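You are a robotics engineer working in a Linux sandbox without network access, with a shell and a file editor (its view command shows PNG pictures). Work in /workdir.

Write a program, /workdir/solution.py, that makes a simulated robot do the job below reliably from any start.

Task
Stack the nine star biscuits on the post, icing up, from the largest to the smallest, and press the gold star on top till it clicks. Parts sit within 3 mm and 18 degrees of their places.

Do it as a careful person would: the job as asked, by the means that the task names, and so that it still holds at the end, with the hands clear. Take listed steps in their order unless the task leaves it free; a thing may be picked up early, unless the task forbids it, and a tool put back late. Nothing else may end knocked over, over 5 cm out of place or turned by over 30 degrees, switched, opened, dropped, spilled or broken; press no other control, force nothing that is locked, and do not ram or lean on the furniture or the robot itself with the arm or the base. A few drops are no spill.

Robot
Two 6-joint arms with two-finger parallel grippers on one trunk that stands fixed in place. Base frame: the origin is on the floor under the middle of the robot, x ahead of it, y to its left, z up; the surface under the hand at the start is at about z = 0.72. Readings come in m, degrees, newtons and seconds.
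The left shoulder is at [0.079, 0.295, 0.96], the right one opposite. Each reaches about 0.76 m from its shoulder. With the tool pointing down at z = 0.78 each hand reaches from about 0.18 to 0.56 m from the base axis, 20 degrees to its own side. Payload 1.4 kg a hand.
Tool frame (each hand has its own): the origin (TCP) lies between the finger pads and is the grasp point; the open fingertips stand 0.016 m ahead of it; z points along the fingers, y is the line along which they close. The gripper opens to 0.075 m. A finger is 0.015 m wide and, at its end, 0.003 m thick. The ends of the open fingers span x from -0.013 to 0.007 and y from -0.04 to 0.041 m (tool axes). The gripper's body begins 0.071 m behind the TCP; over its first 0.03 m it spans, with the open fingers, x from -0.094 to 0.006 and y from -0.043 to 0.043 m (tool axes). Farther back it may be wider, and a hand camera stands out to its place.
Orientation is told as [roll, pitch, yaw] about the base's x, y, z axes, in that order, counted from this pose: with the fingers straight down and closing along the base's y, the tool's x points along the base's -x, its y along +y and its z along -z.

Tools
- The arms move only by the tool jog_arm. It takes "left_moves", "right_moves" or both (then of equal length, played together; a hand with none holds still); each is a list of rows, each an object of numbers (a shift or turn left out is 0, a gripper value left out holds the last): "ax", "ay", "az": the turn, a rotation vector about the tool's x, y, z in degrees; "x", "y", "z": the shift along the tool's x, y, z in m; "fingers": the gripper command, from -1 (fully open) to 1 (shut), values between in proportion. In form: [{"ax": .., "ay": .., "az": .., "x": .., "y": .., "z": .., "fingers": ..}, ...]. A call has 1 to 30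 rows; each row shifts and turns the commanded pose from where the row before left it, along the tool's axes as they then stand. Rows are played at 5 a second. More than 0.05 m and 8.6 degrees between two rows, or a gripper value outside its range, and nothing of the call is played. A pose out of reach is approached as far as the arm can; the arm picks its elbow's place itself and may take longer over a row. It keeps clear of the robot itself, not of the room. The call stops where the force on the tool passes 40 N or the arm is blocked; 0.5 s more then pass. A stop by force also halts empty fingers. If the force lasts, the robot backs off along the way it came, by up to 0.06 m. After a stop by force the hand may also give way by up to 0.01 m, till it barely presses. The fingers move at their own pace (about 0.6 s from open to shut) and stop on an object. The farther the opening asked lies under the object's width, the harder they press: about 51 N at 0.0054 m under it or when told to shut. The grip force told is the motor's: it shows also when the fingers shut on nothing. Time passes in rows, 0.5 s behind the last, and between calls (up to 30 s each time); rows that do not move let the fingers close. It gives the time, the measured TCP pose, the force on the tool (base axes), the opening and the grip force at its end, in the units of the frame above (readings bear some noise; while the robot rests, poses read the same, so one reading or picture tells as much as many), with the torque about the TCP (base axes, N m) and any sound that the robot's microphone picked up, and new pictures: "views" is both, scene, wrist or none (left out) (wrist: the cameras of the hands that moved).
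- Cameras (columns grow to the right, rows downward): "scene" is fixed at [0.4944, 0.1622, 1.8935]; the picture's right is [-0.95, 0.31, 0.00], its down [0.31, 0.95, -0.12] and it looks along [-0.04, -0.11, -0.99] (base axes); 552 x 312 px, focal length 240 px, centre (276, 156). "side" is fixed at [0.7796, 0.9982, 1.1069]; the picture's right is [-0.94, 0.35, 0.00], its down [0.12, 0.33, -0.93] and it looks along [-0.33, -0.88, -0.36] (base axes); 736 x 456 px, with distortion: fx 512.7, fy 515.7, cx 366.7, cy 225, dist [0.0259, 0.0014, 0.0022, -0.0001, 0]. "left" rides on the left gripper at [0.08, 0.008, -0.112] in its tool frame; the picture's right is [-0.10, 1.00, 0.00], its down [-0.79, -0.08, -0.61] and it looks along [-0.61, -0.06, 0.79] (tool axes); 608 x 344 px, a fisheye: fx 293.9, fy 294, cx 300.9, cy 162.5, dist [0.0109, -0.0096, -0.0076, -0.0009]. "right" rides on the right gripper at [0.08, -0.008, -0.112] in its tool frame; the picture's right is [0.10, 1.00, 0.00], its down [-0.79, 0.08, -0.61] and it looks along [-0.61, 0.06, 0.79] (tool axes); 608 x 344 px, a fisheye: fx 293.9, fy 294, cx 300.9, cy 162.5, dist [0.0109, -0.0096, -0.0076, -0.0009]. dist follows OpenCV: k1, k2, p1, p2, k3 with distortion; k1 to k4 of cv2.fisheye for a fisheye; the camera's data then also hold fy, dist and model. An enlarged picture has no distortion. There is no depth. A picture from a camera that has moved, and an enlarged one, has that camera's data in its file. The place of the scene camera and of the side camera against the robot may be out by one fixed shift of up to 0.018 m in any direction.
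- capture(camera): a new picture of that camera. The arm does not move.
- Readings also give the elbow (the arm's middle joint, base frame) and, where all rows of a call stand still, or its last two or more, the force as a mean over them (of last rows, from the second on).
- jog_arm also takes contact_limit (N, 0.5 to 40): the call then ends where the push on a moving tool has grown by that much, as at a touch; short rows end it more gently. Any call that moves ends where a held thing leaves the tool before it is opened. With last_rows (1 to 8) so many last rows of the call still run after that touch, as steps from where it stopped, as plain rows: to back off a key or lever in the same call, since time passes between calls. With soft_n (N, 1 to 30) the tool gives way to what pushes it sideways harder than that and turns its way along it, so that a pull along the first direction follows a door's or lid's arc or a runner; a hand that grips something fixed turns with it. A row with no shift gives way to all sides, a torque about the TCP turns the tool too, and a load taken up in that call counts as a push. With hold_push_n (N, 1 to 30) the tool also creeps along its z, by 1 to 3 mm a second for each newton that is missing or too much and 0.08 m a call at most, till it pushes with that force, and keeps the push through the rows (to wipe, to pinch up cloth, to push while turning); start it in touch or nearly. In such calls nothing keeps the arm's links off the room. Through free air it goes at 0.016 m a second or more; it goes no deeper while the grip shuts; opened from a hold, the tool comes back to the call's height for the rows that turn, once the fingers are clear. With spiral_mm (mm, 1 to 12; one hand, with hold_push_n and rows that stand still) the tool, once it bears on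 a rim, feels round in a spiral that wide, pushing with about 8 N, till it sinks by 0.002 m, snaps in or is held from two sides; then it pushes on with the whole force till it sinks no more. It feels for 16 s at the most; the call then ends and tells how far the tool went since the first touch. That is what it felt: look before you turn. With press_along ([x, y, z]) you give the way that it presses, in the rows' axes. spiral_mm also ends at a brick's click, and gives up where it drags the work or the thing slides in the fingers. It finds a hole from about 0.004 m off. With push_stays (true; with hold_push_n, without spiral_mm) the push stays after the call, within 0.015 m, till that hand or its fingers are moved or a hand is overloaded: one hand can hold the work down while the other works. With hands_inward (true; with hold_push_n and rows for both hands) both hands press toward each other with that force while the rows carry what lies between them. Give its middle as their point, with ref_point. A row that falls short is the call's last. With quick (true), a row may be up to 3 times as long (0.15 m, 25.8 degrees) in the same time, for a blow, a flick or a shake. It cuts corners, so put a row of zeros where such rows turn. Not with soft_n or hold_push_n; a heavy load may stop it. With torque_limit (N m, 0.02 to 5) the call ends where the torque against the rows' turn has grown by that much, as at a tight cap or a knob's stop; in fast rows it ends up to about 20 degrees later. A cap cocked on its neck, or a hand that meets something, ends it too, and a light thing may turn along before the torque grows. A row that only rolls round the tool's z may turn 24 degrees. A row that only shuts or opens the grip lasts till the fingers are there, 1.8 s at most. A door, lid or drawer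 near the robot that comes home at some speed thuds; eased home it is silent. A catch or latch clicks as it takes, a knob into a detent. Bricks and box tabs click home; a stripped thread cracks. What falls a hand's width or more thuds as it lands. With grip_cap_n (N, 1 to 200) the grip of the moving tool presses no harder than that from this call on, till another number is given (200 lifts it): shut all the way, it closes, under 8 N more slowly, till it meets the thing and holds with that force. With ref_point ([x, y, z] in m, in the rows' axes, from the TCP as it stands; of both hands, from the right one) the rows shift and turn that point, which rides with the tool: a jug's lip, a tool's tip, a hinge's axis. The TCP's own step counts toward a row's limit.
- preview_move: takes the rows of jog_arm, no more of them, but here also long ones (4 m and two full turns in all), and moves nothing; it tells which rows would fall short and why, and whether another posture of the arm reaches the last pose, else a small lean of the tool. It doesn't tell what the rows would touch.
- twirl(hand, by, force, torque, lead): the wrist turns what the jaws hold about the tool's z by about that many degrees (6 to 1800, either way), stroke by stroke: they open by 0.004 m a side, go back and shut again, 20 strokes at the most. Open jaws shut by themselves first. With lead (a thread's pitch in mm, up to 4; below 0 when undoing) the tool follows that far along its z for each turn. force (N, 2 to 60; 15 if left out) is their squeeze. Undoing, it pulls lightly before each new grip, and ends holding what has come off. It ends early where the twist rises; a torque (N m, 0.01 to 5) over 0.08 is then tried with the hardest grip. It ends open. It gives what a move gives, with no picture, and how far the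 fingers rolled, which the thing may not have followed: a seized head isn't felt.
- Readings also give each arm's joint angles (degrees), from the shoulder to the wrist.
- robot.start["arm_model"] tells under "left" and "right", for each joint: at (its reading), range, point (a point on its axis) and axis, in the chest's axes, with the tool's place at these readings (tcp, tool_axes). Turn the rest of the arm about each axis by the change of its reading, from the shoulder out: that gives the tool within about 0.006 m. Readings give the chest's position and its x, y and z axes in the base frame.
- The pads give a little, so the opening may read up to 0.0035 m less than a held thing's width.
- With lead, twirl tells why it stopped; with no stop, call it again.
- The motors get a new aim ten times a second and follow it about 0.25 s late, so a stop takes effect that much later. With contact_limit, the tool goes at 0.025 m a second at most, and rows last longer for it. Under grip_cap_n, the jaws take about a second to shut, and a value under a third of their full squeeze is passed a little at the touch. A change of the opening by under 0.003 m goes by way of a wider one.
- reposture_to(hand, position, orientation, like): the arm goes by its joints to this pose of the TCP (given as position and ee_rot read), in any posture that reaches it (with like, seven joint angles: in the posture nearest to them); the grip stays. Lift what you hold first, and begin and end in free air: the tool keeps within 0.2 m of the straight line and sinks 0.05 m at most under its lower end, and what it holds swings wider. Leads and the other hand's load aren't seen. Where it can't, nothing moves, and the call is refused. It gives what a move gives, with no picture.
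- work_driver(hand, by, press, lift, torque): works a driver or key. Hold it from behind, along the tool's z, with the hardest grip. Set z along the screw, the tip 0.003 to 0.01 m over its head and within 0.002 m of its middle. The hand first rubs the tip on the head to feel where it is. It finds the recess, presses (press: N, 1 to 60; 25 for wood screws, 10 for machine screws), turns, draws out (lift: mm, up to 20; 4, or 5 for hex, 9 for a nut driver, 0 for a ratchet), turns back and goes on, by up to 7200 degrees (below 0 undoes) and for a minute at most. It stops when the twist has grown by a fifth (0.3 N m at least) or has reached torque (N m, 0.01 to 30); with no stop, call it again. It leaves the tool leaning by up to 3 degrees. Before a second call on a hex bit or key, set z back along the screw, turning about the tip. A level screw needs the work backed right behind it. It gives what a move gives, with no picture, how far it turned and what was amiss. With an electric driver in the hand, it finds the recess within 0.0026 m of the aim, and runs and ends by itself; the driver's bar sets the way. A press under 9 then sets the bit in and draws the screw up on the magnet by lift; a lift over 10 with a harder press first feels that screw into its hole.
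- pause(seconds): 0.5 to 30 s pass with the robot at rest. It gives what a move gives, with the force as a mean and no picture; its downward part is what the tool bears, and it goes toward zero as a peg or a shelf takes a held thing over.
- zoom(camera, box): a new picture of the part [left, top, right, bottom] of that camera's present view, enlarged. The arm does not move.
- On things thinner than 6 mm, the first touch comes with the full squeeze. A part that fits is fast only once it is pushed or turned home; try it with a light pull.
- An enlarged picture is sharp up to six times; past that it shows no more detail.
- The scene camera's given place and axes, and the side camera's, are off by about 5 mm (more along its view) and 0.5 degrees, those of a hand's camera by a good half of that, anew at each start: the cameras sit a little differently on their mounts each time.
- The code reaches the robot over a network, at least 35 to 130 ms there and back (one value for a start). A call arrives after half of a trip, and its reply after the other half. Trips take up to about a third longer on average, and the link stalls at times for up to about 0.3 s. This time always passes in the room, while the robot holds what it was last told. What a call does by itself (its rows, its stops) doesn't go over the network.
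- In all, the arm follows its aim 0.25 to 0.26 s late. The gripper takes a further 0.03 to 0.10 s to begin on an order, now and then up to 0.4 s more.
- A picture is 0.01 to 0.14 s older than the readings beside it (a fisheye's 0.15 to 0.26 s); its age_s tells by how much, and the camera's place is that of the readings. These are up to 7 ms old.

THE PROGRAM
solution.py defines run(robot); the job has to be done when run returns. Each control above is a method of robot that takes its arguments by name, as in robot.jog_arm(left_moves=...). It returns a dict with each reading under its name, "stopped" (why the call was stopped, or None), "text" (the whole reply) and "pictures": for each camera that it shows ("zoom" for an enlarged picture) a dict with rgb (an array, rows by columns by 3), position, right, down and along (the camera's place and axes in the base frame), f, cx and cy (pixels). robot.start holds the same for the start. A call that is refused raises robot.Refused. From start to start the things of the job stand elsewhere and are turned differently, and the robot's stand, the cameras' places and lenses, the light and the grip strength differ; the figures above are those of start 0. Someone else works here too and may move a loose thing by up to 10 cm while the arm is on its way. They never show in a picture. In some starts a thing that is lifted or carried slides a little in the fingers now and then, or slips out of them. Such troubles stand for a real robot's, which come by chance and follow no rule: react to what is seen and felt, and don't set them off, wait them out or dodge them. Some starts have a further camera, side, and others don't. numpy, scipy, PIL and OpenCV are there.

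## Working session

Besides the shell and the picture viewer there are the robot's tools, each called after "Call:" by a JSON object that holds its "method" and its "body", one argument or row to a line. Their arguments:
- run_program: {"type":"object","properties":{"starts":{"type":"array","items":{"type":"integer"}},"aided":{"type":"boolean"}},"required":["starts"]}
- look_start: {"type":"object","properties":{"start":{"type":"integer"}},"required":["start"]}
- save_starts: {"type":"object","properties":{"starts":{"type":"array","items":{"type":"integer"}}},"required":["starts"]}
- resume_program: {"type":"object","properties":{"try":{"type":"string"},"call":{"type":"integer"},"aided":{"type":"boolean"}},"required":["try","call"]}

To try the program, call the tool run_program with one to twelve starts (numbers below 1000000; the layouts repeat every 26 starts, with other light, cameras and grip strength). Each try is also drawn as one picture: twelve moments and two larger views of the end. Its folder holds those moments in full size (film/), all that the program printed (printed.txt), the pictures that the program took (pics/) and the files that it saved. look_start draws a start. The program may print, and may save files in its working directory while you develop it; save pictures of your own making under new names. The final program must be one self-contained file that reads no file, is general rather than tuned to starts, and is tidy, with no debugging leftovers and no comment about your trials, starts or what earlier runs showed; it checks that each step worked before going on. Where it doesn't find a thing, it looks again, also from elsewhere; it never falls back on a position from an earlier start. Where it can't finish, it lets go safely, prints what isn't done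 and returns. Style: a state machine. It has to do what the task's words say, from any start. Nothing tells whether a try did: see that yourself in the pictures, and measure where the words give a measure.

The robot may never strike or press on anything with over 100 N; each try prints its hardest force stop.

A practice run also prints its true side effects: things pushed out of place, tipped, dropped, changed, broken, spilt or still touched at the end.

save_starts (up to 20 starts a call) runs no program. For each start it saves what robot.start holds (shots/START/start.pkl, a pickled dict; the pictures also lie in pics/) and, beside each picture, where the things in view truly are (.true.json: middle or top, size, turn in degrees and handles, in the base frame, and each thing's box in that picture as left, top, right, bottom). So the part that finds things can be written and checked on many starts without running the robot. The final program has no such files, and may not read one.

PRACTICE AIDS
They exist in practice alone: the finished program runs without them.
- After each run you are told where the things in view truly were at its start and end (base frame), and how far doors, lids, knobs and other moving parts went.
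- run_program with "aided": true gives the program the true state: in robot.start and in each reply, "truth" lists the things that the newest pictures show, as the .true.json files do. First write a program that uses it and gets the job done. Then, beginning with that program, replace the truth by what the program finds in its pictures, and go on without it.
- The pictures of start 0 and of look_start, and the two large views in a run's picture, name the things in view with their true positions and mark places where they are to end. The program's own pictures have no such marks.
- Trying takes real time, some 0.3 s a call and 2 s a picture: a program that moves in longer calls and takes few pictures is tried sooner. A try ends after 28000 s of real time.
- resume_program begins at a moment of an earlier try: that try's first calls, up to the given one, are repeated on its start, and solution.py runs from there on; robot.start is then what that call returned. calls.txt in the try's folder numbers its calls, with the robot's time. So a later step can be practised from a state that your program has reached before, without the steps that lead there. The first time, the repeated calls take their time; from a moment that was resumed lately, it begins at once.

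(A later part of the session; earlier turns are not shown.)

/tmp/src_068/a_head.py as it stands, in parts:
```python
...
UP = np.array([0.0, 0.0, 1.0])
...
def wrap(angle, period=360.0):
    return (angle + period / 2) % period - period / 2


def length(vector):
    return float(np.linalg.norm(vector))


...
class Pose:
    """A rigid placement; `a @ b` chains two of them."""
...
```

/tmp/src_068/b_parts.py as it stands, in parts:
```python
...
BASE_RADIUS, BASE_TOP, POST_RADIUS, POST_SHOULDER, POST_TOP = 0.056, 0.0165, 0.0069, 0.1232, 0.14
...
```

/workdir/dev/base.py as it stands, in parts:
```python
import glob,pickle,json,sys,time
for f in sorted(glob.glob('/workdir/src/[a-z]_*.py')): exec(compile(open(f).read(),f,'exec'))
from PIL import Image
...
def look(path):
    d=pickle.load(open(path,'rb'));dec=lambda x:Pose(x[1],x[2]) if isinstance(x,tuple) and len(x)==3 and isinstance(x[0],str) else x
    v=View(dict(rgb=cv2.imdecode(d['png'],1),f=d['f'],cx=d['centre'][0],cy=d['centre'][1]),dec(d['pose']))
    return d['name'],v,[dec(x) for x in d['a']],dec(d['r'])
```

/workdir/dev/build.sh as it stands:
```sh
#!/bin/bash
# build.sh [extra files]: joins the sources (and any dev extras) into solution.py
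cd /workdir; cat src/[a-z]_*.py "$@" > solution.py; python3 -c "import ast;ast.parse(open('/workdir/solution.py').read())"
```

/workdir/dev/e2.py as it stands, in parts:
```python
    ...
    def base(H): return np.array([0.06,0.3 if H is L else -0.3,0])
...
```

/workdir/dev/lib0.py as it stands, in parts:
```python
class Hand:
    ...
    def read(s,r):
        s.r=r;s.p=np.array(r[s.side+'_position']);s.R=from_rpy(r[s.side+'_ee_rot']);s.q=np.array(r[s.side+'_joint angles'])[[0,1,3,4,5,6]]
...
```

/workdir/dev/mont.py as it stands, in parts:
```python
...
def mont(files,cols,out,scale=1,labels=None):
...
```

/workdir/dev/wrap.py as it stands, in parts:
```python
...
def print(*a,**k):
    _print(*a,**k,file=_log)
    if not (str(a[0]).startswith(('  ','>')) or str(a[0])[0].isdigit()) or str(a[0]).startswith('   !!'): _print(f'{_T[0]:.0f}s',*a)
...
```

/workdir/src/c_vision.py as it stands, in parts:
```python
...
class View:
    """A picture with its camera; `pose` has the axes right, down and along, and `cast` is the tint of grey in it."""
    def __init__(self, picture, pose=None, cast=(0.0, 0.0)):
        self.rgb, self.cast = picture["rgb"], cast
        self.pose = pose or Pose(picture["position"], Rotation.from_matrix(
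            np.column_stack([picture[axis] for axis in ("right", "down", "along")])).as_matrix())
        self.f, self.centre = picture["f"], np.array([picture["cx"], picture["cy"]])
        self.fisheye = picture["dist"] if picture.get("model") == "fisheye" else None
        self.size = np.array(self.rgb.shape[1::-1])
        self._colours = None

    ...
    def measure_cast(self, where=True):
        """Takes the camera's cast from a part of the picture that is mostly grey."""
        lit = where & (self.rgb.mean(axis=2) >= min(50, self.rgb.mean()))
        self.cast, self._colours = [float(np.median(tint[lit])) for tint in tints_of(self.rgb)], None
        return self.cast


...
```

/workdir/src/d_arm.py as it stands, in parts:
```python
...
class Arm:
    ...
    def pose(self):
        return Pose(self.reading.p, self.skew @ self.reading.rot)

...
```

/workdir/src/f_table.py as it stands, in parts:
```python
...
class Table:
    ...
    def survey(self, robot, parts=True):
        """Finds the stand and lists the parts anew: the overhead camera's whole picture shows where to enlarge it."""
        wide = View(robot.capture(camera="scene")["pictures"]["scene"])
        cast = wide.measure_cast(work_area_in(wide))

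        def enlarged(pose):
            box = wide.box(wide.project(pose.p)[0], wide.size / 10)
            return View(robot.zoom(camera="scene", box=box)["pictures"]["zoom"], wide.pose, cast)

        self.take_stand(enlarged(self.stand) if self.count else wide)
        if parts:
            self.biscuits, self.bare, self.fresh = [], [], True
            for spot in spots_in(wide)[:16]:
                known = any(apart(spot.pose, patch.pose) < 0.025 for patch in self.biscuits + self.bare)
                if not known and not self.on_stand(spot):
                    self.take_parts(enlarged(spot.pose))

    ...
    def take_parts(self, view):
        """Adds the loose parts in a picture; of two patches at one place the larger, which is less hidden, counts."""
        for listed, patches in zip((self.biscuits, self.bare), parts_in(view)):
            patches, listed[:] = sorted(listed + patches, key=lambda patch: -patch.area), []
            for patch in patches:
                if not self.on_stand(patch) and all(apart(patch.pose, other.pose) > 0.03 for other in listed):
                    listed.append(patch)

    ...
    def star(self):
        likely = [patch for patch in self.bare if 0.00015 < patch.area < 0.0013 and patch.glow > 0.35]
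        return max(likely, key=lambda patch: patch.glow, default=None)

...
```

View /tmp/m.png

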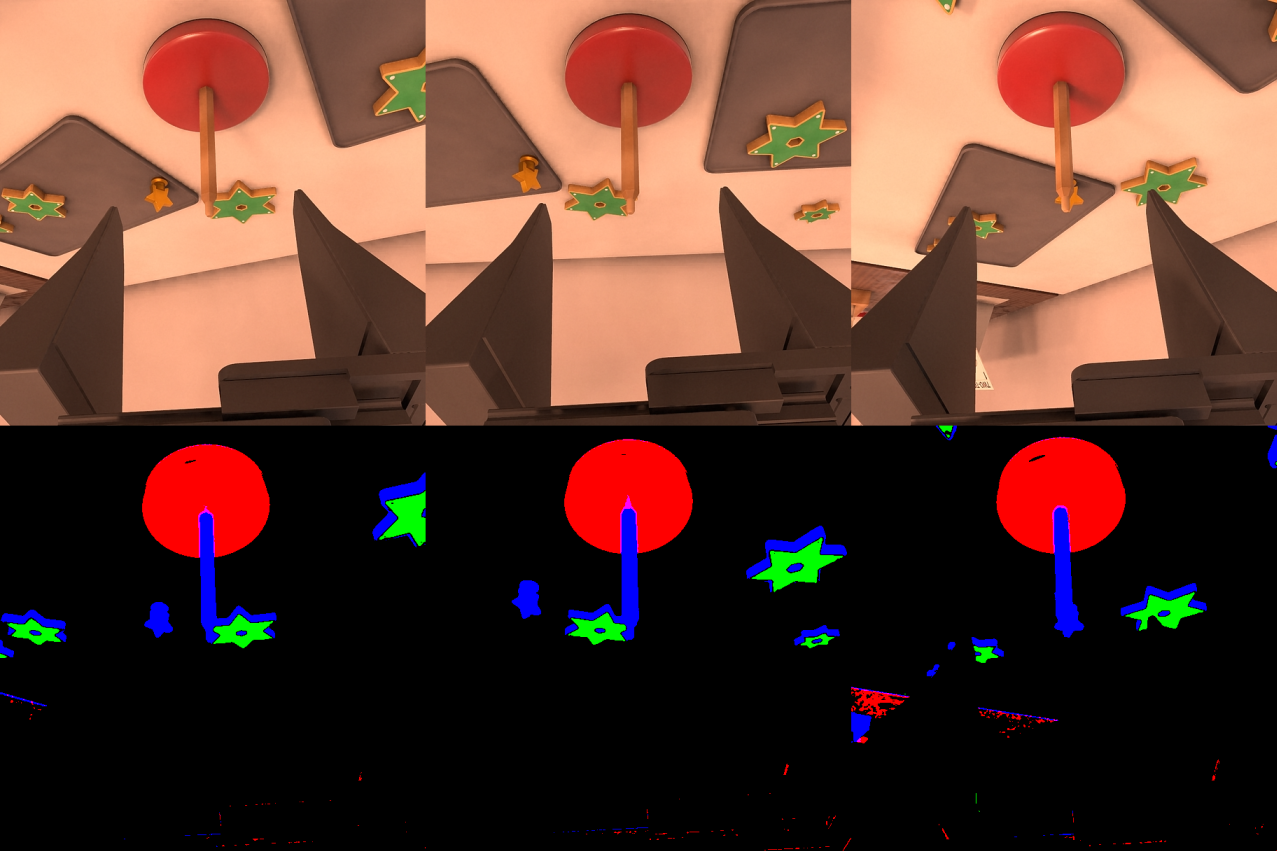

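```bash
cd /workdir && cat > /tmp/reg.py <<'E'
exec(open('/workdir/dev/base.py').read())
import random,collections
fs=glob.glob('/workdir/runs/05[57]_*/look_*.pkl')+glob.glob('/workdir/runs/067_*/look_*.pkl');random.seed(int(sys.argv[1]));random.shuffle(fs)
t0=time.time();R=collections.defaultdict(list);cnt=collections.Counter()
for f in fs:
    if time.time()-t0>100: break
    d=pickle.load(open(f,'rb'))
    if d['r'] is None or cnt[d['name']]>min(cnt[k] for k in ('find_star','find_biscuit','find_pin','post_aside','fit_stand'))+2: continue
    name,v,a,r=look(f);cnt[name]+=1
    for lab,g in (('same',(0,0)),('warm',(0.3,-0.17)),('cool',(-0.28,0.2))):
        rgb=np.clip(np.round(v.rgb*np.exp([g[0]*0.8,-g[0]*0.2,g[1]-g[0]*0.2])),0,255).astype(np.uint8)
        w=View(dict(rgb=rgb,f=v.f,cx=v.centre[0],cy=v.centre[1]),v.pose,(0.08+g[0]*0.93,-0.08+g[1]*0.93))
        x=globals()[name](w,*a,**d['k'])
        if isinstance(x,Fit): x=x.pose
        if x is None: e=99
        elif isinstance(r,Pose):
            o=Pose(UP*POST_TOP) if name in('fit_stand','find_pin') else Pose();e=length((x@o).p-(r@o).p)*1000
        elif isinstance(r,np.ndarray): e=length(x-r)*1000
        else: e=abs(wrap(x-r,60))
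        R[name,lab].append(e)
for k in sorted(R): e=np.array(R[k]);print(k,len(e),'none',int((e==99).sum()),'med %.2f p90 %.2f max %.2f'%(np.median(e),np.percentile(e[e<99],90),e[e<99].max()))
E
cat > /tmp/reg2.py <<'E'
import glob,json,numpy as np,time
from PIL import Image
def load(dirn):
    G={}
    for f in sorted(glob.glob(dirn+'/[a-z]_*.py')): exec(compile(open(f).read(),f,'exec'),G)
    return G
O,N=load('/tmp/src_068'),load('/workdir/src')
def pic(f):
    d=json.load(open(f));d['rgb']=np.array(Image.open(f[:-4]+'png').convert('RGB'));return d
t0=time.time();bad=0;n=0;worst=0
for d in sorted(glob.glob('/workdir/runs/06[58]_*')+glob.glob('/workdir/runs/057_*'),reverse=True):
    if time.time()-t0>95: break
    js=sorted(glob.glob(d+'/pics/*.json'));i=[k for k,f in enumerate(js) if f.endswith('scene.json')][1]
    p=pic(js[i]);wo,wn=O['View'](p),N['View'](p);cast=wn.measure_cast(N['work_area_in'](wn))
    a,b=O['base_in'](wo),N['base_in'](wn);so,sn=len(O['spots_in'](wo)),len(N['spots_in'](wn))
    To,Tn=O['Table'](),N['Table']();To.stand,Tn.stand=a,b
    for f in js[i+1:]:
        z=pic(f)
        if z['position'][2]<1.5 or 'zoom' not in f: break
        To.take_parts(O['View'](z,wo.pose));Tn.take_parts(N['View'](z,wn.pose,cast))
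    ro,rn=(sorted(x.rank for x in T.biscuits) for T in (To,Tn));n+=1
    dr=np.abs(np.subtract(ro,rn)).max() if len(ro)==len(rn) else 9
    ds=np.linalg.norm(To.star().pose.p-Tn.star().pose.p) if To.star() and Tn.star() else (0 if not To.star() and not Tn.star() else 9)
    worst=max(worst,dr)
    if dr>0.05 or ds>0.001 or so!=sn or np.linalg.norm(a.p-b.p)>0.002: print(d[-8:],round(float(dr),3),round(float(ds),4),so,sn,len(rn))
print(n,'starts, worst rank change',worst)
E
(OMP_NUM_THREADS=1 python /tmp/reg.py 1 > /tmp/r1.txt 2>&1 &) ; OMP_NUM_THREADS=1 python /tmp/reg2.py; sleep 12; while pgrep -f reg.py >/dev/null; do sleep 2; [ -s /tmp/r1.txt ] && break; done; cat /tmp/r1.txt
```

```text
start144 0.001 0.0 13 11 9
36 starts, worst rank change 0.004359361437876963
('find_biscuit', 'cool') 21 none 0 med 0.01 p90 0.06 max 0.28
('find_biscuit', 'same') 21 none 0 med 0.00 p90 0.00 max 0.00
('find_biscuit', 'warm') 21 none 0 med 0.01 p90 0.12 max 0.25
('find_held_biscuit', 'cool') 21 none 0 med 0.04 p90 0.07 max 0.08
('find_held_biscuit', 'same') 21 none 0 med 0.00 p90 0.00 max 0.00
('find_held_biscuit', 'warm') 21 none 0 med 0.05 p90 0.14 max 0.25
('find_held_star', 'cool') 18 none 0 med 0.05 p90 0.16 max 0.38
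('find_held_star', 'same') 18 none 0 med 0.00 p90 0.00 max 0.00
('find_held_star', 'warm') 18 none 0 med 0.05 p90 0.16 max 0.43
('find_pin', 'cool') 21 none 0 med 0.01 p90 1.43 max 3.23
('find_pin', 'same') 21 none 0 med 0.00 p90 0.00 max 0.00
('find_pin', 'warm') 21 none 0 med 0.02 p90 1.51 max 3.22
('find_star', 'cool') 18 none 0 med 0.03 p90 0.16 max 0.18
('find_star', 'same') 18 none 0 med 0.00 p90 0.00 max 0.00
('find_star', 'warm') 18 none 0 med 0.07 p90 0.13 max 0.15
('fit_stand', 'cool') 21 none 0 med 0.09 p90 0.43 max 0.61
('fit_stand', 'same') 21 none 0 med 0.00 p90 0.00 max 0.00
('fit_stand', 'warm') 21 none 0 med 0.14 p90 0.83 max 1.73
('post_aside', 'cool') 20 none 0 med 0.00 p90 0.08 max 0.24
('post_aside', 'same') 20 none 0 med 0.00 p90 0.00 max 0.00
('post_aside', 'warm') 20 none 0 med 0.01 p90 0.08 max 0.20
('post_yaw', 'cool') 5 none 0 med 6.12 p90 10.60 max 12.41
('post_yaw', 'same') 5 none 0 med 0.00 p90 0.00 max 0.00
('post_yaw', 'warm') 5 none 0 med 0.26 p90 1.92 max 2.96
```

```bash
cd /workdir && grep -n "def post_yaw" -A24 src/e_see.py; grep -n "\.rgb\|\.smooth\|\.light" src/*.py
```

```text
100:def post_yaw(view, stand, hidden):
101-    """The bare post's yaw, from its six-sided foot on the base."""
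102-    foot = [np.vstack([ring(POST_RADIUS, BASE_TOP + z, 6) for z in (0.0, POST_SHOULDER - BASE_TOP)])]
103-    parts = [(silhouette(foot, 1500), view.colours.baked, 0.3)]
104-    fits = [fit(view, parts, stand @ Pose.flat((0, 0, 0), turn), (0.001, 0.001, 0.001, 0.2, 0.2, 15), COARSE, hidden)
105-            for turn in range(0, 60, 15)]
106-    found = max(fits, key=lambda result: result.points[0])
107-    return found.pose.yaw if found.holds(0.5, 40) else None
108-
109-
110-def fit_star(view, start, turn_sway, hidden):
111-    return fit(view, [(silhouette(STAR_SHAPE), view.colours.gold, 0.4)], start, (*LOOSE[:3], 3, 3, turn_sway), COARSE, hidden)
112-
113-
114-def find_star(view, guess, reach, hidden, turns=(0,)):
115-    """The gold star's pose within a reach of a guess, turned by about one of the given angles."""
116-    guesses = [Pose(guess.p, spin(UP * turn) @ guess.rot) for turn in turns]
117-    starts = guesses + [sweep(view, view.colours.gold, STAR_SHAPE, guess, reach) for guess in guesses]
118-    found = best_of(fit_star(view, start, 20, hidden) for start in starts)
119-    return found.pose if found.holds(0.45, 60) else None
120-
121-
122-def find_held_star(view, hand, guess, roll, hidden):
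123-    """The pose of the gold star between the pads, which may have turned it by a part of the roll that they took it with."""
124-    found, pad = Fit(guess), hand(PAD)
src/c_vision.py:8:        self.rgb, self.cast = picture["rgb"], cast
src/c_vision.py:13:        self.size = np.array(self.rgb.shape[1::-1])
src/c_vision.py:46:            self._colours = Colours(self.rgb, self.cast)
src/c_vision.py:51:        lit = where & (self.rgb.mean(axis=2) >= min(50, self.rgb.mean()))
src/c_vision.py:52:        self.cast, self._colours = [float(np.median(tint[lit])) for tint in tints_of(self.rgb)], None
src/c_vision.py:66:        self.smooth = cv2.GaussianBlur(rgb.astype(np.float32), (0, 0), 0.8)
src/c_vision.py:67:        red, blue = (tint - part for tint, part in zip(tints_of(self.smooth), cast))
src/c_vision.py:68:        self.light = self.smooth.mean(axis=2)
src/c_vision.py:69:        grey = (np.abs(red + 0.03) < 0.2) & (np.abs(blue - 0.03) < 0.22) & (self.light > 50)
src/c_vision.py:72:        red = np.where(self.smooth[..., 0] > 245, np.maximum(red, 0), red)     # a clipped channel reads too low
src/c_vision.py:170:    colours = sample(view.colours.smooth, pixels[:, None] + (known[:, None] + places)[..., None] * normals[:, None])
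src/d_arm.py:289:        light, rays = view.colours.light, []
```

```bash
cd /workdir && dev/build.sh && diff /tmp/final_068.py solution.py; awk 'length>130' solution.py | wc -l; cp solution.py /tmp/final_069.py; cp -r src /tmp/src_069
```

```text
188c188
<     """A picture with its camera; `pose` has the axes right, down and along."""
---
>     """A picture with its camera; `pose` has the axes right, down and along, and `cast` is the tint of grey in it."""
190,191c190,191
<     def __init__(self, picture, pose=None):
<         self.rgb = picture["rgb"]
---
>     def __init__(self, picture, pose=None, cast=(0.0, 0.0)):
>         self.rgb, self.cast = picture["rgb"], cast
229c229
<             self._colours = Colours(self.rgb)
---
>             self._colours = Colours(self.rgb, self.cast)
231a232,243
>     def measure_cast(self, where=True):
>         """Takes the camera's cast from a part of the picture that is mostly grey."""
>         lit = where & (self.rgb.mean(axis=2) >= min(50, self.rgb.mean()))
>         self.cast, self._colours = [float(np.median(tint[lit])) for tint in tints_of(self.rgb)], None
>         return self.cast
> 
> 
> def tints_of(rgb):
>     """How much red and blue each pixel has against green, as logarithms."""
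>     logs = np.log(rgb + 8.0)
>     return logs[..., 0] - logs[..., 1], logs[..., 2] - logs[..., 1]
> 
236c248
<     def __init__(self, rgb):
---
>     def __init__(self, rgb, cast):
238,239c250
<         logs = np.log(self.smooth + 8)
<         red, blue = logs[..., 0] - logs[..., 1], logs[..., 2] - logs[..., 1]
---
>         red, blue = (tint - part for tint, part in zip(tints_of(self.smooth), cast))
241c252
<         grey = (np.abs(red - 0.05) < 0.2) & (np.abs(blue + 0.05) < 0.22) & (self.light > 50)
---
>         grey = (np.abs(red + 0.03) < 0.2) & (np.abs(blue - 0.03) < 0.22) & (self.light > 50)
243a255
>         red = np.where(self.smooth[..., 0] > 245, np.maximum(red, 0), red)     # a clipped channel reads too low
535c547
<         self.lens = robot.start["pictures"][side]
---
>         self.lens, self.cast = robot.start["pictures"][side], (0.0, 0.0)
712c724
<         return View(self.robot.zoom(camera=self.side, box=box)["pictures"]["zoom"], camera)
---
>         return View(self.robot.zoom(camera=self.side, box=box)["pictures"]["zoom"], camera, self.cast)
725c737
<         """Finds where the camera truly sits on the hand, from the fingertips in its picture."""
---
>         """Finds the camera's cast, and from the fingertips in its picture where it truly sits on the hand."""
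727,728c739,740
<         light = view.colours.light
<         rays = []
---
>         self.cast = view.measure_cast()
>         light, rays = view.colours.light, []
957a970
>         cast = wide.measure_cast(work_area_in(wide))
961c974
<             return View(robot.zoom(camera="scene", box=box)["pictures"]["zoom"], wide.pose)
---
>             return View(robot.zoom(camera="scene", box=box)["pictures"]["zoom"], wide.pose, cast)
1239c1252
<         """Measures where each hand's camera sits."""
---
>         """Measures each hand's camera."""
0
```

Call:
{"method": "run_program", "body": {
  "starts": [144,155,156,157,158,159,160,161,162,163,164,165],
  "aided": false
}}

```text
start 144: the program ran to its end; ended at 533 s after 373 calls; force stops 0; side effects: none; picture: runs/069_start144/film.png
truly, at the start (base frame, m): iced star biscuit middle [0.695, 0.019, 0.726], turned -79.0 degrees; iced star biscuit middle [0.481, 0.474, 0.73], turned -31.0 degrees; iced star biscuit middle [0.563, 0.257, 0.73], turned -71.0 degrees; iced star biscuit middle [0.534, -0.235, 0.73], turned 104.0 degrees; iced star biscuit middle [0.536, -0.362, 0.73], turned -30.0 degrees; iced star biscuit middle [0.346, 0.113, 0.726], turned 155.0 degrees; iced star biscuit middle [0.768, 0.367, 0.726], turned -1.0 degrees; iced star biscuit middle [0.294, -0.115, 0.726], turned 68.0 degrees; iced star biscuit middle [0.439, 0.322, 0.73], turned -137.0 degrees; gold star finial middle [0.583, -0.051, 0.747], turned -151.0 degrees; baking sheet middle [0.57, -0.227, 0.724], turned -82.0 degrees; cake pillar middle [0.445, -0.845, 0.794], turned -90.0 degrees; baking sheet middle [0.52, 0.355, 0.724], turned -90.0 degrees
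truly, at the end (base frame, m): iced star biscuit middle [0.47, 0.08, 0.742], turned -90.0 degrees; iced star biscuit middle [0.47, 0.08, 0.754], turned -90.0 degrees; iced star biscuit middle [0.47, 0.08, 0.766], turned -89.0 degrees; iced star biscuit middle [0.47, 0.08, 0.778], turned 151.0 degrees; iced star biscuit middle [0.47, 0.08, 0.79], turned 33.0 degrees; iced star biscuit middle [0.47, 0.08, 0.802], turned 88.0 degrees; iced star biscuit middle [0.47, 0.08, 0.814], turned -30.0 degrees; iced star biscuit middle [0.47, 0.08, 0.826], turned 151.0 degrees; iced star biscuit middle [0.47, 0.08, 0.838], turned -149.0 degrees; gold star finial middle [0.47, 0.08, 0.871], turned -137.0 degrees
The nine biscuits are stacked and the gold star has clicked.

start 155: the program ran to its end; ended at 440 s after 331 calls; force stops 0; side effects: none; picture: runs/069_start155/film.png
truly, at the start (base frame, m): iced star biscuit middle [0.689, 0.036, 0.726], turned -57.0 degrees; iced star biscuit middle [0.517, 0.472, 0.73], turned -25.0 degrees; iced star biscuit middle [0.62, 0.264, 0.73], turned -65.0 degrees; iced star biscuit middle [0.474, -0.182, 0.73], turned -158.0 degrees; iced star biscuit middle [0.534, -0.32, 0.73], turned 45.0 degrees; iced star biscuit middle [0.33, 0.181, 0.726], turned 114.0 degrees; iced star biscuit middle [0.619, 0.391, 0.73], turned -58.0 degrees; iced star biscuit middle [0.324, -0.193, 0.726], turned -100.0 degrees; iced star biscuit middle [0.514, 0.206, 0.73], turned -78.0 degrees; gold star finial middle [0.548, -0.46, 0.743], turned -36.0 degrees; biscuit tree stand middle [0.47, 0.08, 0.79], turned -90.0 degrees; baking sheet middle [0.531, -0.203, 0.724], turned -92.0 degrees; cake pillar middle [0.445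, -0.845, 0.794], turned -90.0 degrees; baking sheet middle [0.567, 0.358, 0.724], turned -84.0 degrees; cake pillar middle [0.445, -0.895, 0.794], turned -90.0 degrees
truly, at the end (base frame, m): iced star biscuit middle [0.47, 0.08, 0.742], turned -86.0 degrees; iced star biscuit middle [0.47, 0.08, 0.754], turned -89.0 degrees; iced star biscuit middle [0.47, 0.08, 0.766], turned -89.0 degrees; iced star biscuit middle [0.47, 0.08, 0.778], turned -149.0 degrees; iced star biscuit middle [0.47, 0.08, 0.79], turned 90.0 degrees; iced star biscuit middle [0.47, 0.08, 0.802], turned 150.0 degrees; iced star biscuit middle [0.47, 0.08, 0.814], turned -89.0 degrees; iced star biscuit middle [0.47, 0.08, 0.826], turned -29.0 degrees; iced star biscuit middle [0.47, 0.08, 0.838], turned -89.0 degrees; gold star finial middle [0.47, 0.08, 0.871], turned 44.0 degrees
thread: the hole did not go over the pin
The nine biscuits are stacked and the gold star has clicked.

start 156: the program ran to its end; ended at 413 s after 302 calls; force stops 0; side effects: none; picture: runs/069_start156/film.png
truly, at the start (base frame, m): iced star biscuit middle [0.564, -0.09, 0.73], turned -65.0 degrees; iced star biscuit middle [0.552, 0.522, 0.73], turned 134.0 degrees; iced star biscuit middle [0.641, 0.096, 0.726], turned -124.0 degrees; iced star biscuit middle [0.517, -0.297, 0.73], turned 68.0 degrees; iced star biscuit middle [0.376, -0.348, 0.726], turned 50.0 degrees; iced star biscuit middle [0.432, 0.364, 0.73], turned 14.0 degrees; iced star biscuit middle [0.525, 0.307, 0.73], turned 69.0 degrees; iced star biscuit middle [0.359, -0.002, 0.726], turned 46.0 degrees; iced star biscuit middle [0.436, 0.26, 0.73], turned 63.0 degrees; gold star finial middle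 [0.645, -0.346, 0.747], turned -88.0 degrees; baking sheet middle [0.539, -0.208, 0.724], turned -85.0 degrees; biscuit tree stand middle [0.47, 0.08, 0.79], turned -90.0 degrees; baking sheet middle [0.474, 0.409, 0.724], turned -104.0 degrees
truly, at the end (base frame, m): iced star biscuit middle [0.47, 0.08, 0.742], turned -30.0 degrees; iced star biscuit middle [0.47, 0.08, 0.754], turned 91.0 degrees; iced star biscuit middle [0.47, 0.08, 0.766], turned -150.0 degrees; iced star biscuit middle [0.47, 0.08, 0.778], turned 87.0 degrees; iced star biscuit middle [0.47, 0.08, 0.79], turned 90.0 degrees; iced star biscuit middle [0.47, 0.08, 0.802], turned -29.0 degrees; iced star biscuit middle [0.47, 0.08, 0.814], turned 32.0 degrees; iced star biscuit middle [0.47, 0.08, 0.826], turned 89.0 degrees; iced star biscuit middle [0.47, 0.08, 0.838], turned 29.0 degrees; gold star finial middle [0.47, 0.08, 0.871], turned 46.0 degrees
The nine biscuits are stacked and the gold star has clicked.

start 157: the program ran to its end; ended at 434 s after 326 calls; force stops 0; side effects: none; picture: runs/069_start157/film.png
truly, at the start (base frame, m): iced star biscuit middle [0.557, -0.151, 0.73], turned -72.0 degrees; iced star biscuit middle [0.325, 0.44, 0.73], turned -9.0 degrees; iced star biscuit middle [0.482, 0.269, 0.73], turned -49.0 degrees; iced star biscuit middle [0.561, -0.319, 0.73], turned 8.0 degrees; iced star biscuit middle [0.239, -0.338, 0.726], turned 147.0 degrees; iced star biscuit middle [0.359, 0.312, 0.73], turned -45.0 degrees; iced star biscuit middle [0.446, 0.391, 0.73], turned -42.0 degrees; iced star biscuit middle [0.456, -0.241, 0.73], turned -69.0 degrees; iced star biscuit middle [0.567, -0.015, 0.726], turned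 95.0 degrees; gold star finial middle [0.723, -0.191, 0.743], turned -172.0 degrees; biscuit tree stand middle [0.47, 0.03, 0.79], turned -90.0 degrees; baking sheet middle [0.406, 0.344, 0.724], turned -68.0 degrees; baking sheet middle [0.518, -0.265, 0.724], turned -91.0 degrees
truly, at the end (base frame, m): iced star biscuit middle [0.47, 0.03, 0.742], turned -90.0 degrees; iced star biscuit middle [0.47, 0.03, 0.754], turned -89.0 degrees; iced star biscuit middle [0.47, 0.03, 0.766], turned -90.0 degrees; iced star biscuit middle [0.47, 0.03, 0.778], turned 30.0 degrees; iced star biscuit middle [0.47, 0.03, 0.79], turned -92.0 degrees; iced star biscuit middle [0.47, 0.03, 0.802], turned -90.0 degrees; iced star biscuit middle [0.47, 0.03, 0.814], turned -91.0 degrees; iced star biscuit middle [0.47, 0.03, 0.826], turned -30.0 degrees; iced star biscuit middle [0.47, 0.03, 0.838], turned 90.0 degrees; gold star finial middle [0.47, 0.03, 0.871], turned -143.0 degrees; baking sheet middle [0.406, 0.344, 0.724], turned -68.0 degrees
pick: biscuit 1 is not where it was seen
The nine biscuits are stacked and the gold star has clicked.

start 158: the program ran to its end; ended at 754 s after 560 calls; force stops 0; side effects: none; picture: runs/069_start158/film.png
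truly, at the start (base frame, m): iced star biscuit middle [0.673, -0.073, 0.726], turned -47.0 degrees; iced star biscuit middle [0.545, 0.36, 0.73], turned -32.0 degrees; iced star biscuit middle [0.548, 0.108, 0.73], turned 163.0 degrees; iced star biscuit middle [0.767, -0.49, 0.726], turned -10.0 degrees; iced star biscuit middle [0.289, -0.311, 0.726], turned -123.0 degrees; iced star biscuit middle [0.319, 0.024, 0.726], turned -96.0 degrees; iced star biscuit middle [0.591, 0.225, 0.73], turned 102.0 degrees; iced star biscuit middle [0.518, -0.222, 0.73], turned -109.0 degrees; iced star biscuit middle [0.399, 0.158, 0.726], turned 34.0 degrees; gold star finial middle [0.535, -0.448, 0.747], turned -31.0 degrees; biscuit tree stand middle [0.52, -0.07, 0.79], turned -90.0 degrees; peppermint stick middle [0.44, 0.805, 0.754], turned 0.0 degrees; wooden rest middle [0.44, 0.805, 0.747], turned 0.0 degrees; gingerbread roof panel middle [0.555, 0.801, 0.752], turned -90.0 degrees; baking sheet middle [0.594, -0.357, 0.724], turned -83.0 degrees; baking sheet middle [0.582, 0.241, 0.724], turned -91.0 degrees
truly, at the end (base frame, m): iced star biscuit middle [0.52, -0.07, 0.742], turned -36.0 degrees; iced star biscuit middle [0.52, -0.07, 0.754], turned -92.0 degrees; iced star biscuit middle [0.52, -0.07, 0.766], turned 149.0 degrees; iced star biscuit middle [0.52, -0.07, 0.778], turned -152.0 degrees; iced star biscuit middle [0.52, -0.07, 0.79], turned -90.0 degrees; iced star biscuit middle [0.52, -0.07, 0.802], turned -30.0 degrees; iced star biscuit middle [0.52, -0.07, 0.814], turned 90.0 degrees; iced star biscuit middle [0.52, -0.07, 0.826], turned -89.0 degrees; iced star biscuit middle [0.52, -0.07, 0.838], turned 29.0 degrees; gold star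 finial middle [0.52, -0.07, 0.871], turned 25.0 degrees
pick: biscuit 4 is not where it was seen
carry: biscuit 4 slipped from the fingers
thread: the pin is not under the biscuit
carry: biscuit 4 slipped from the fingers
The nine biscuits are stacked and the gold star has clicked.

start 159: the program ran to its end; ended at 432 s after 326 calls; force stops 0; side effects: none; picture: runs/069_start159/film.png
truly, at the start (base frame, m): iced star biscuit middle [0.556, -0.18, 0.73], turned -70.0 degrees; iced star biscuit middle [0.394, 0.379, 0.73], turned -38.0 degrees; iced star biscuit middle [0.422, 0.134, 0.73], turned 36.0 degrees; iced star biscuit middle [0.568, -0.332, 0.73], turned -43.0 degrees; iced star biscuit middle [0.356, -0.346, 0.726], turned -120.0 degrees; iced star biscuit middle [0.674, 0.022, 0.726], turned 40.0 degrees; iced star biscuit middle [0.475, 0.276, 0.73], turned -71.0 degrees; iced star biscuit middle [0.303, -0.09, 0.726], turned -120.0 degrees; iced star biscuit middle [0.332, 0.219, 0.73], turned -89.0 degrees; gold star finial middle [0.684, -0.49, 0.743], turned 171.0 degrees; biscuit tree stand middle [0.47, -0.02, 0.79], turned -90.0 degrees; baking sheet middle [0.416, 0.256, 0.724], turned -98.0 degrees; baking sheet middle [0.52, -0.295, 0.724], turned -90.0 degrees
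truly, at the end (base frame, m): iced star biscuit middle [0.47, -0.02, 0.742], turned -30.0 degrees; iced star biscuit middle [0.47, -0.02, 0.754], turned -92.0 degrees; iced star biscuit middle [0.47, -0.02, 0.766], turned 30.0 degrees; iced star biscuit middle [0.47, -0.02, 0.778], turned -30.0 degrees; iced star biscuit middle [0.47, -0.02, 0.79], turned -30.0 degrees; iced star biscuit middle [0.47, -0.02, 0.802], turned 29.0 degrees; iced star biscuit middle [0.47, -0.02, 0.814], turned -90.0 degrees; iced star biscuit middle [0.47, -0.02, 0.826], turned -91.0 degrees; iced star biscuit middle [0.47, -0.02, 0.838], turned -149.0 degrees; gold star finial middle [0.47, -0.02, 0.871], turned -146.0 degrees
The nine biscuits are stacked and the gold star has clicked.

start 160: the program ran to its end; ended at 413 s after 303 calls; force stops 0; side effects: none; picture: runs/069_start160/film.png
truly, at the start (base frame, m): iced star biscuit middle [0.594, -0.105, 0.73], turned -67.0 degrees; iced star biscuit middle [0.532, 0.511, 0.73], turned -38.0 degrees; iced star biscuit middle [0.534, 0.254, 0.73], turned 121.0 degrees; iced star biscuit middle [0.615, -0.256, 0.73], turned -39.0 degrees; iced star biscuit middle [0.52, -0.354, 0.73], turned -35.0 degrees; iced star biscuit middle [0.5, 0.383, 0.73], turned -74.0 degrees; iced star biscuit middle [0.653, 0.104, 0.726], turned -135.0 degrees; iced star biscuit middle [0.274, -0.059, 0.726], turned 90.0 degrees; iced star biscuit middle [0.318, 0.14, 0.726], turned -94.0 degrees; gold star finial middle [0.669, -0.365, 0.747], turned -8.0 degrees; biscuit tree stand middle [0.47, 0.08, 0.79], turned -90.0 degrees; baking sheet middle [0.556, 0.388, 0.724], turned -97.0 degrees; cake pillar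 middle [0.445, -0.845, 0.794], turned -90.0 degrees; cake pillar middle [0.445, -0.895, 0.794], turned -90.0 degrees; baking sheet middle [0.565, -0.222, 0.724], turned -87.0 degrees
truly, at the end (base frame, m): iced star biscuit middle [0.47, 0.08, 0.742], turned -29.0 degrees; iced star biscuit middle [0.47, 0.08, 0.754], turned -90.0 degrees; iced star biscuit middle [0.47, 0.08, 0.766], turned 89.0 degrees; iced star biscuit middle [0.47, 0.08, 0.778], turned -32.0 degrees; iced star biscuit middle [0.47, 0.08, 0.79], turned -31.0 degrees; iced star biscuit middle [0.47, 0.08, 0.802], turned -149.0 degrees; iced star biscuit middle [0.47, 0.08, 0.814], turned -150.0 degrees; iced star biscuit middle [0.47, 0.08, 0.826], turned 150.0 degrees; iced star biscuit middle [0.47, 0.08, 0.838], turned -150.0 degrees; gold star finial middle [0.47, 0.08, 0.871], turned 40.0 degrees
The nine biscuits are stacked and the gold star has clicked.

start 161: the program ran to its end; ended at 668 s after 481 calls; force stops 0; side effects: none; picture: runs/069_start161/film.png
truly, at the start (base frame, m): iced star biscuit middle [0.529, -0.08, 0.73], turned 139.0 degrees; iced star biscuit middle [0.405, 0.512, 0.73], turned -37.0 degrees; iced star biscuit middle [0.581, 0.309, 0.726], turned 84.0 degrees; iced star biscuit middle [0.283, -0.12, 0.726], turned -43.0 degrees; iced star biscuit middle [0.547, -0.476, 0.726], turned -104.0 degrees; iced star biscuit middle [0.375, 0.383, 0.73], turned -73.0 degrees; iced star biscuit middle [0.489, 0.411, 0.73], turned -70.0 degrees; iced star biscuit middle [0.633, 0.111, 0.726], turned 71.0 degrees; iced star biscuit middle [0.385, 0.292, 0.73], turned 149.0 degrees; gold star finial middle [0.737, -0.005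, 0.743], turned -18.0 degrees; biscuit tree stand middle [0.47, 0.08, 0.79], turned -90.0 degrees; baking sheet middle [0.431, 0.389, 0.724], turned -96.0 degrees; baking sheet middle [0.52, -0.195, 0.724], turned -90.0 degrees
truly, at the end (base frame, m): iced star biscuit middle [0.47, 0.08, 0.742], turned 148.0 degrees; iced star biscuit middle [0.47, 0.08, 0.754], turned -89.0 degrees; iced star biscuit middle [0.47, 0.08, 0.766], turned 26.0 degrees; iced star biscuit middle [0.47, 0.08, 0.778], turned 30.0 degrees; iced star biscuit middle [0.47, 0.08, 0.79], turned -29.0 degrees; iced star biscuit middle [0.47, 0.08, 0.802], turned -150.0 degrees; iced star biscuit middle [0.47, 0.08, 0.814], turned -90.0 degrees; iced star biscuit middle [0.47, 0.08, 0.826], turned 90.0 degrees; iced star biscuit middle [0.47, 0.08, 0.838], turned 85.0 degrees; gold star finial middle [0.836, 0.091, 0.727], turned -95.0 degrees
press: the gold star did not click
press: the gold star did not go over the pin
scout: the gold star does not stand where it was seen
search: the left arm cannot reach there
scout: the gold star does not stand where it was seen
search: the left arm cannot reach there
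search: the left arm cannot reach there
scout: the gold star does not stand where it was seen
search: the left arm cannot reach there
scout: the gold star does not stand where it was seen
Not done: 9 of 9 biscuits are stacked, and the gold star was not seen clicked on the post.

start 162: the program ran to its end; ended at 405 s after 280 calls; force stops 0; side effects: none; picture: runs/069_start162/film.png
truly, at the start (base frame, m): iced star biscuit middle [0.664, 0.036, 0.726], turned -178.0 degrees; iced star biscuit middle [0.441, 0.492, 0.73], turned -32.0 degrees; iced star biscuit middle [0.496, 0.234, 0.73], turned -44.0 degrees; iced star biscuit middle [0.566, -0.13, 0.73], turned 164.0 degrees; iced star biscuit middle [0.289, -0.192, 0.726], turned -52.0 degrees; iced star biscuit middle [0.422, 0.361, 0.73], turned -68.0 degrees; iced star biscuit middle [0.659, 0.153, 0.726], turned 72.0 degrees; iced star biscuit middle [0.551, -0.281, 0.73], turned 168.0 degrees; iced star biscuit middle [0.369, 0.106, 0.726], turned 95.0 degrees; gold star finial middle [0.759, -0.331, 0.743], turned -136.0 degrees; baking sheet middle [0.478, 0.372, 0.724], turned -91.0 degrees; biscuit tree stand middle [0.47, 0.08, 0.79], turned -90.0 degrees; baking sheet middle [0.52, -0.195, 0.724], turned -90.0 degrees
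truly, at the end (base frame, m): iced star biscuit middle [0.47, 0.08, 0.742], turned 151.0 degrees; iced star biscuit middle [0.47, 0.08, 0.754], turned -92.0 degrees; iced star biscuit middle [0.47, 0.08, 0.766], turned -91.0 degrees; iced star biscuit middle [0.47, 0.08, 0.778], turned 151.0 degrees; iced star biscuit middle [0.47, 0.08, 0.79], turned 33.0 degrees; iced star biscuit middle [0.47, 0.08, 0.802], turned -89.0 degrees; iced star biscuit middle [0.47, 0.08, 0.814], turned 87.0 degrees; iced star biscuit middle [0.47, 0.08, 0.826], turned -148.0 degrees; iced star biscuit middle [0.47, 0.08, 0.838], turned 92.0 degrees; gold star finial middle [0.47, 0.08, 0.871], turned -121.0 degrees
The nine biscuits are stacked and the gold star has clicked.

start 163: the program ran to its end; ended at 451 s after 303 calls; force stops 0; side effects: none; picture: runs/069_start163/film.png
truly, at the start (base frame, m): iced star biscuit middle [0.429, -0.07, 0.73], turned -72.0 degrees; iced star biscuit middle [0.483, 0.514, 0.73], turned -30.0 degrees; iced star biscuit middle [0.567, 0.298, 0.73], turned -70.0 degrees; iced star biscuit middle [0.437, -0.223, 0.73], turned -44.0 degrees; iced star biscuit middle [0.335, -0.313, 0.73], turned -39.0 degrees; iced star biscuit middle [0.468, 0.383, 0.73], turned -66.0 degrees; iced star biscuit middle [0.358, 0.307, 0.726], turned 98.0 degrees; iced star biscuit middle [0.599, 0.06, 0.726], turned 55.0 degrees; iced star biscuit middle [0.644, 0.151, 0.726], turned -32.0 degrees; gold star finial middle [0.661, -0.244, 0.743], turned 75.0 degrees; baking sheet middle [0.39, -0.184, 0.724], turned -92.0 degrees; baking sheet middle [0.523, 0.396, 0.724], turned -89.0 degrees
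truly, at the end (base frame, m): iced star biscuit middle [0.47, 0.08, 0.742], turned -30.0 degrees; iced star biscuit middle [0.47, 0.08, 0.754], turned -90.0 degrees; iced star biscuit middle [0.47, 0.08, 0.766], turned -90.0 degrees; iced star biscuit middle [0.47, 0.08, 0.778], turned -30.0 degrees; iced star biscuit middle [0.47, 0.08, 0.79], turned -88.0 degrees; iced star biscuit middle [0.47, 0.08, 0.802], turned -90.0 degrees; iced star biscuit middle [0.47, 0.08, 0.814], turned 30.0 degrees; iced star biscuit middle [0.47, 0.08, 0.826], turned 27.0 degrees; iced star biscuit middle [0.47, 0.08, 0.838], turned -30.0 degrees; gold star finial middle [0.47, 0.08, 0.871], turned 45.0 degrees
The nine biscuits are stacked and the gold star has clicked.

start 164: the program ran to its end; ended at 299 s after 203 calls; force stops 0; side effects: none; picture: runs/069_start164/film.png
truly, at the start (base frame, m): iced star biscuit middle [0.633, -0.053, 0.73], turned 103.0 degrees; iced star biscuit middle [0.534, 0.509, 0.73], turned -160.0 degrees; iced star biscuit middle [0.566, 0.372, 0.73], turned -52.0 degrees; iced star biscuit middle [0.635, -0.216, 0.73], turned -64.0 degrees; iced star biscuit middle [0.508, -0.267, 0.73], turned -59.0 degrees; iced star biscuit middle [0.368, 0.48, 0.731], turned 49.0 degrees; iced star biscuit middle [0.634, 0.178, 0.726], turned -150.0 degrees; iced star biscuit middle [0.492, -0.063, 0.726], turned -40.0 degrees; iced star biscuit middle [0.34, 0.095, 0.726], turned 54.0 degrees; gold star finial middle [0.381, -0.144, 0.743], turned 87.0 degrees; biscuit tree stand middle [0.47, 0.13, 0.79], turned -90.0 degrees; baking sheet middle [0.493, 0.451, 0.724], turned -71.0 degrees; cake pillar middle [0.445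, -0.795, 0.794], turned -90.0 degrees
truly, at the end (base frame, m): iced star biscuit middle [0.47, 0.13, 0.742], turned 90.0 degrees; iced star biscuit middle [0.47, 0.13, 0.754], turned 149.0 degrees; iced star biscuit middle [0.47, 0.13, 0.766], turned -90.0 degrees; iced star biscuit middle [0.47, 0.13, 0.778], turned -30.0 degrees; iced star biscuit middle [0.47, 0.13, 0.79], turned -30.0 degrees; iced star biscuit middle [0.334, 0.463, 0.731], turned 51.0 degrees; iced star biscuit middle [0.634, 0.178, 0.726], turned -150.0 degrees; iced star biscuit middle [0.492, -0.063, 0.726], turned -40.0 degrees; iced star biscuit middle [0.34, 0.095, 0.726], turned 54.0 degrees; gold star finial middle [0.381, -0.144, 0.743], turned 87.0 degrees
carry: biscuit 6 slipped from the fingers
carry: biscuit 6 slipped from the fingers
Not done: 5 of 9 biscuits are stacked, and the gold star was not seen clicked on the post.

start 165: the program ran to its end; ended at 429 s after 314 calls; force stops 0; side effects: none; picture: runs/069_start165/film.png
truly, at the start (base frame, m): iced star biscuit middle [0.556, -0.18, 0.73], turned -70.0 degrees; iced star biscuit middle [0.513, 0.382, 0.73], turned -33.0 degrees; iced star biscuit middle [0.592, 0.129, 0.73], turned 8.0 degrees; iced star biscuit middle [0.73, -0.252, 0.726], turned 148.0 degrees; iced star biscuit middle [0.468, -0.425, 0.73], turned -38.0 degrees; iced star biscuit middle [0.492, 0.252, 0.73], turned -69.0 degrees; iced star biscuit middle [0.361, 0.21, 0.726], turned -36.0 degrees; iced star biscuit middle [0.291, -0.279, 0.726], turned 148.0 degrees; iced star biscuit middle [0.308, -0.012, 0.726], turned -113.0 degrees; gold star finial middle [0.774, -0.402, 0.743], turned 5.0 degrees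; baking sheet middle [0.52, -0.295, 0.724], turned -90.0 degrees; biscuit tree stand middle [0.47, -0.02, 0.79], turned -90.0 degrees; baking sheet middle [0.548, 0.261, 0.724], turned -92.0 degrees
truly, at the end (base frame, m): iced star biscuit middle [0.47, -0.02, 0.742], turned -31.0 degrees; iced star biscuit middle [0.47, -0.02, 0.754], turned -93.0 degrees; iced star biscuit middle [0.47, -0.02, 0.766], turned -33.0 degrees; iced star biscuit middle [0.47, -0.02, 0.778], turned 153.0 degrees; iced star biscuit middle [0.47, -0.02, 0.79], turned 35.0 degrees; iced star biscuit middle [0.47, -0.02, 0.802], turned -90.0 degrees; iced star biscuit middle [0.47, -0.02, 0.814], turned -30.0 degrees; iced star biscuit middle [0.47, -0.02, 0.826], turned -150.0 degrees; iced star biscuit middle [0.47, -0.02, 0.838], turned -90.0 degrees; gold star finial middle [0.47, -0.02, 0.871], turned 35.0 degrees
The nine biscuits are stacked and the gold star has clicked.
```

```bash
cd /workdir/runs/069_start161/pics && python - <<'E'
import json,glob,sys
sys.path.insert(0,'/workdir/dev');from mont import mont
js=sorted(glob.glob('*.json'))
sc=[i for i,f in enumerate(js) if 'scene' in f];print([js[i] for i in sc])
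fs=[f[:-4]+'png' for f in js if 290<int(f[:3])<420 and 'zoom' in f and json.load(open(f))['position'][2]<1.5];print(fs)
mont(fs[:20],5,'/tmp/m.png',0.52,[f[:3] for f in fs])
E
awk '$1>=270 && $1<=360' ../calls.txt | tr '\n' ';'; grep -n "def see_star" -A14 /workdir/src/h_job.py; grep -n "STAR" /workdir/src/b_parts.py
```

```text
['000_scene.json', '011_scene.json', '356_scene.json', '378_scene.json', '398_scene.json', '415_scene.json', '435_scene.json', '452_scene.json', '469_scene.json', '489_scene.json', '506_scene.json']
['291_zoom.png', '294_zoom.png', '305_zoom.png', '307_zoom.png', '312_zoom.png', '315_zoom.png', '321_zoom.png', '359_zoom.png', '361_zoom.png', '363_zoom.png', '382_zoom.png', '385_zoom.png', '387_zoom.png', '391_zoom.png', '402_zoom.png', '405_zoom.png', '408_zoom.png', '411_zoom.png', '419_zoom.png']
270 391.9 s jog_arm;271 392.8 s jog_arm;272 393.8 s jog_arm;273 394.8 s jog_arm;274 394.8 s zoom;275 396.2 s jog_arm;276 397.1 s jog_arm;277 397.2 s zoom;278 398.6 s jog_arm;279 399.5 s jog_arm;280 400.5 s jog_arm;281 401.5 s jog_arm;282 402.4 s jog_arm;283 402.5 s zoom;284 404.1 s jog_arm;285 405.1 s jog_arm;286 406.1 s jog_arm;287 407.0 s jog_arm;288 408.0 s jog_arm;289 409.0 s jog_arm;290 409.9 s jog_arm;291 410.9 s jog_arm;292 411.9 s jog_arm;293 412.9 s jog_arm;294 413.8 s jog_arm;295 414.8 s jog_arm;296 416.0 s jog_arm;297 416.9 s jog_arm;298 417.9 s jog_arm;299 418.9 s jog_arm;300 419.9 s jog_arm;301 420.8 s jog_arm;302 421.8 s jog_arm;303 422.8 s jog_arm;304 423.8 s jog_arm;305 424.7 s jog_arm;306 425.7 s jog_arm;307 426.7 s jog_arm;308 427.6 s jog_arm;309 428.6 s jog_arm;310 429.6 s jog_arm;311 430.6 s jog_arm;312 431.6 s jog_arm;313 432.9 s jog_arm;314 434.3 s jog_arm;315 438.1 s jog_arm;316 438.2 s capture;317 438.2 s zoom;318 441.9 s jog_arm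;319 441.9 s zoom;320 443.7 s jog_arm;321 443.8 s zoom;322 445.4 s jog_arm;323 445.4 s zoom;324 447.0 s jog_arm;325 448.0 s jog_arm;326 449.0 s jog_arm;327 449.9 s jog_arm;328 450.9 s jog_arm;329 451.9 s jog_arm;330 452.9 s jog_arm;331 453.9 s jog_arm;332 454.6 s jog_arm;333 455.8 s jog_arm;334 457.1 s jog_arm;335 458.7 s jog_arm;336 464.0 s jog_arm;337 464.1 s capture;338 464.2 s zoom;339 464.3 s zoom;340 469.7 s jog_arm;341 469.7 s zoom;342 471.2 s jog_arm;343 473.6 s jog_arm;344 473.6 s zoom;345 476.4 s jog_arm;346 476.4 s zoom;347 480.0 s jog_arm;348 480.7 s jog_arm;349 482.1 s jog_arm;350 482.1 s zoom;351 483.7 s jog_arm;352 484.5 s jog_arm;353 486.1 s jog_arm;354 486.8 s jog_arm;355 493.6 s jog_arm;356 493.6 s capture;357 493.7 s zoom;358 493.8 s zoom;359 499.1 s jog_arm;360 499.2 s zoom;311:    def see_star(self, reach, turns=(0,)):
312-        view = self.arm.look(self.part.pose(UP * 0.022), 0.03 + reach)
313-        seen = find_star(view, self.part.pose, reach, self.arm.fingers_in(view), turns)
314-        if seen is None or seen.tilt > 15:
315-            raise Trouble("the gold star does not stand where it was seen")
316-        self.part.pose = self.arm.level_by(seen)
317-
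318-    def approach_star(self):
319-        self.take(way := way_to_star(self.table, self.part, self.arms, self.arm))
320-        self.arm.travel(before(on_star(self.part.pose, way), way, 0.03, 0.04))
321-        self.arm.set_opening(STAR_OPENING)
322-        self.see_star(0.03)
323-        return self.pick_star
324-
325-    def pick_star(self):
69:STAR_MIDDLE, STAR_HEIGHT, STAR_THICK, STAR_SEAT = 0.0258, 0.0456, 0.008, 0.128
75:    piece = np.vstack([np.c_[point[:, 0], np.full(5, y), point[:, 1]] for y in (-STAR_THICK / 2, STAR_THICK / 2)])
76:    return pieces + [Pose(UP * STAR_MIDDLE, spin((0, 72 * i, 0)))(piece) for i in range(5)]
79:STAR_SHAPE = gold_star_shape()
```

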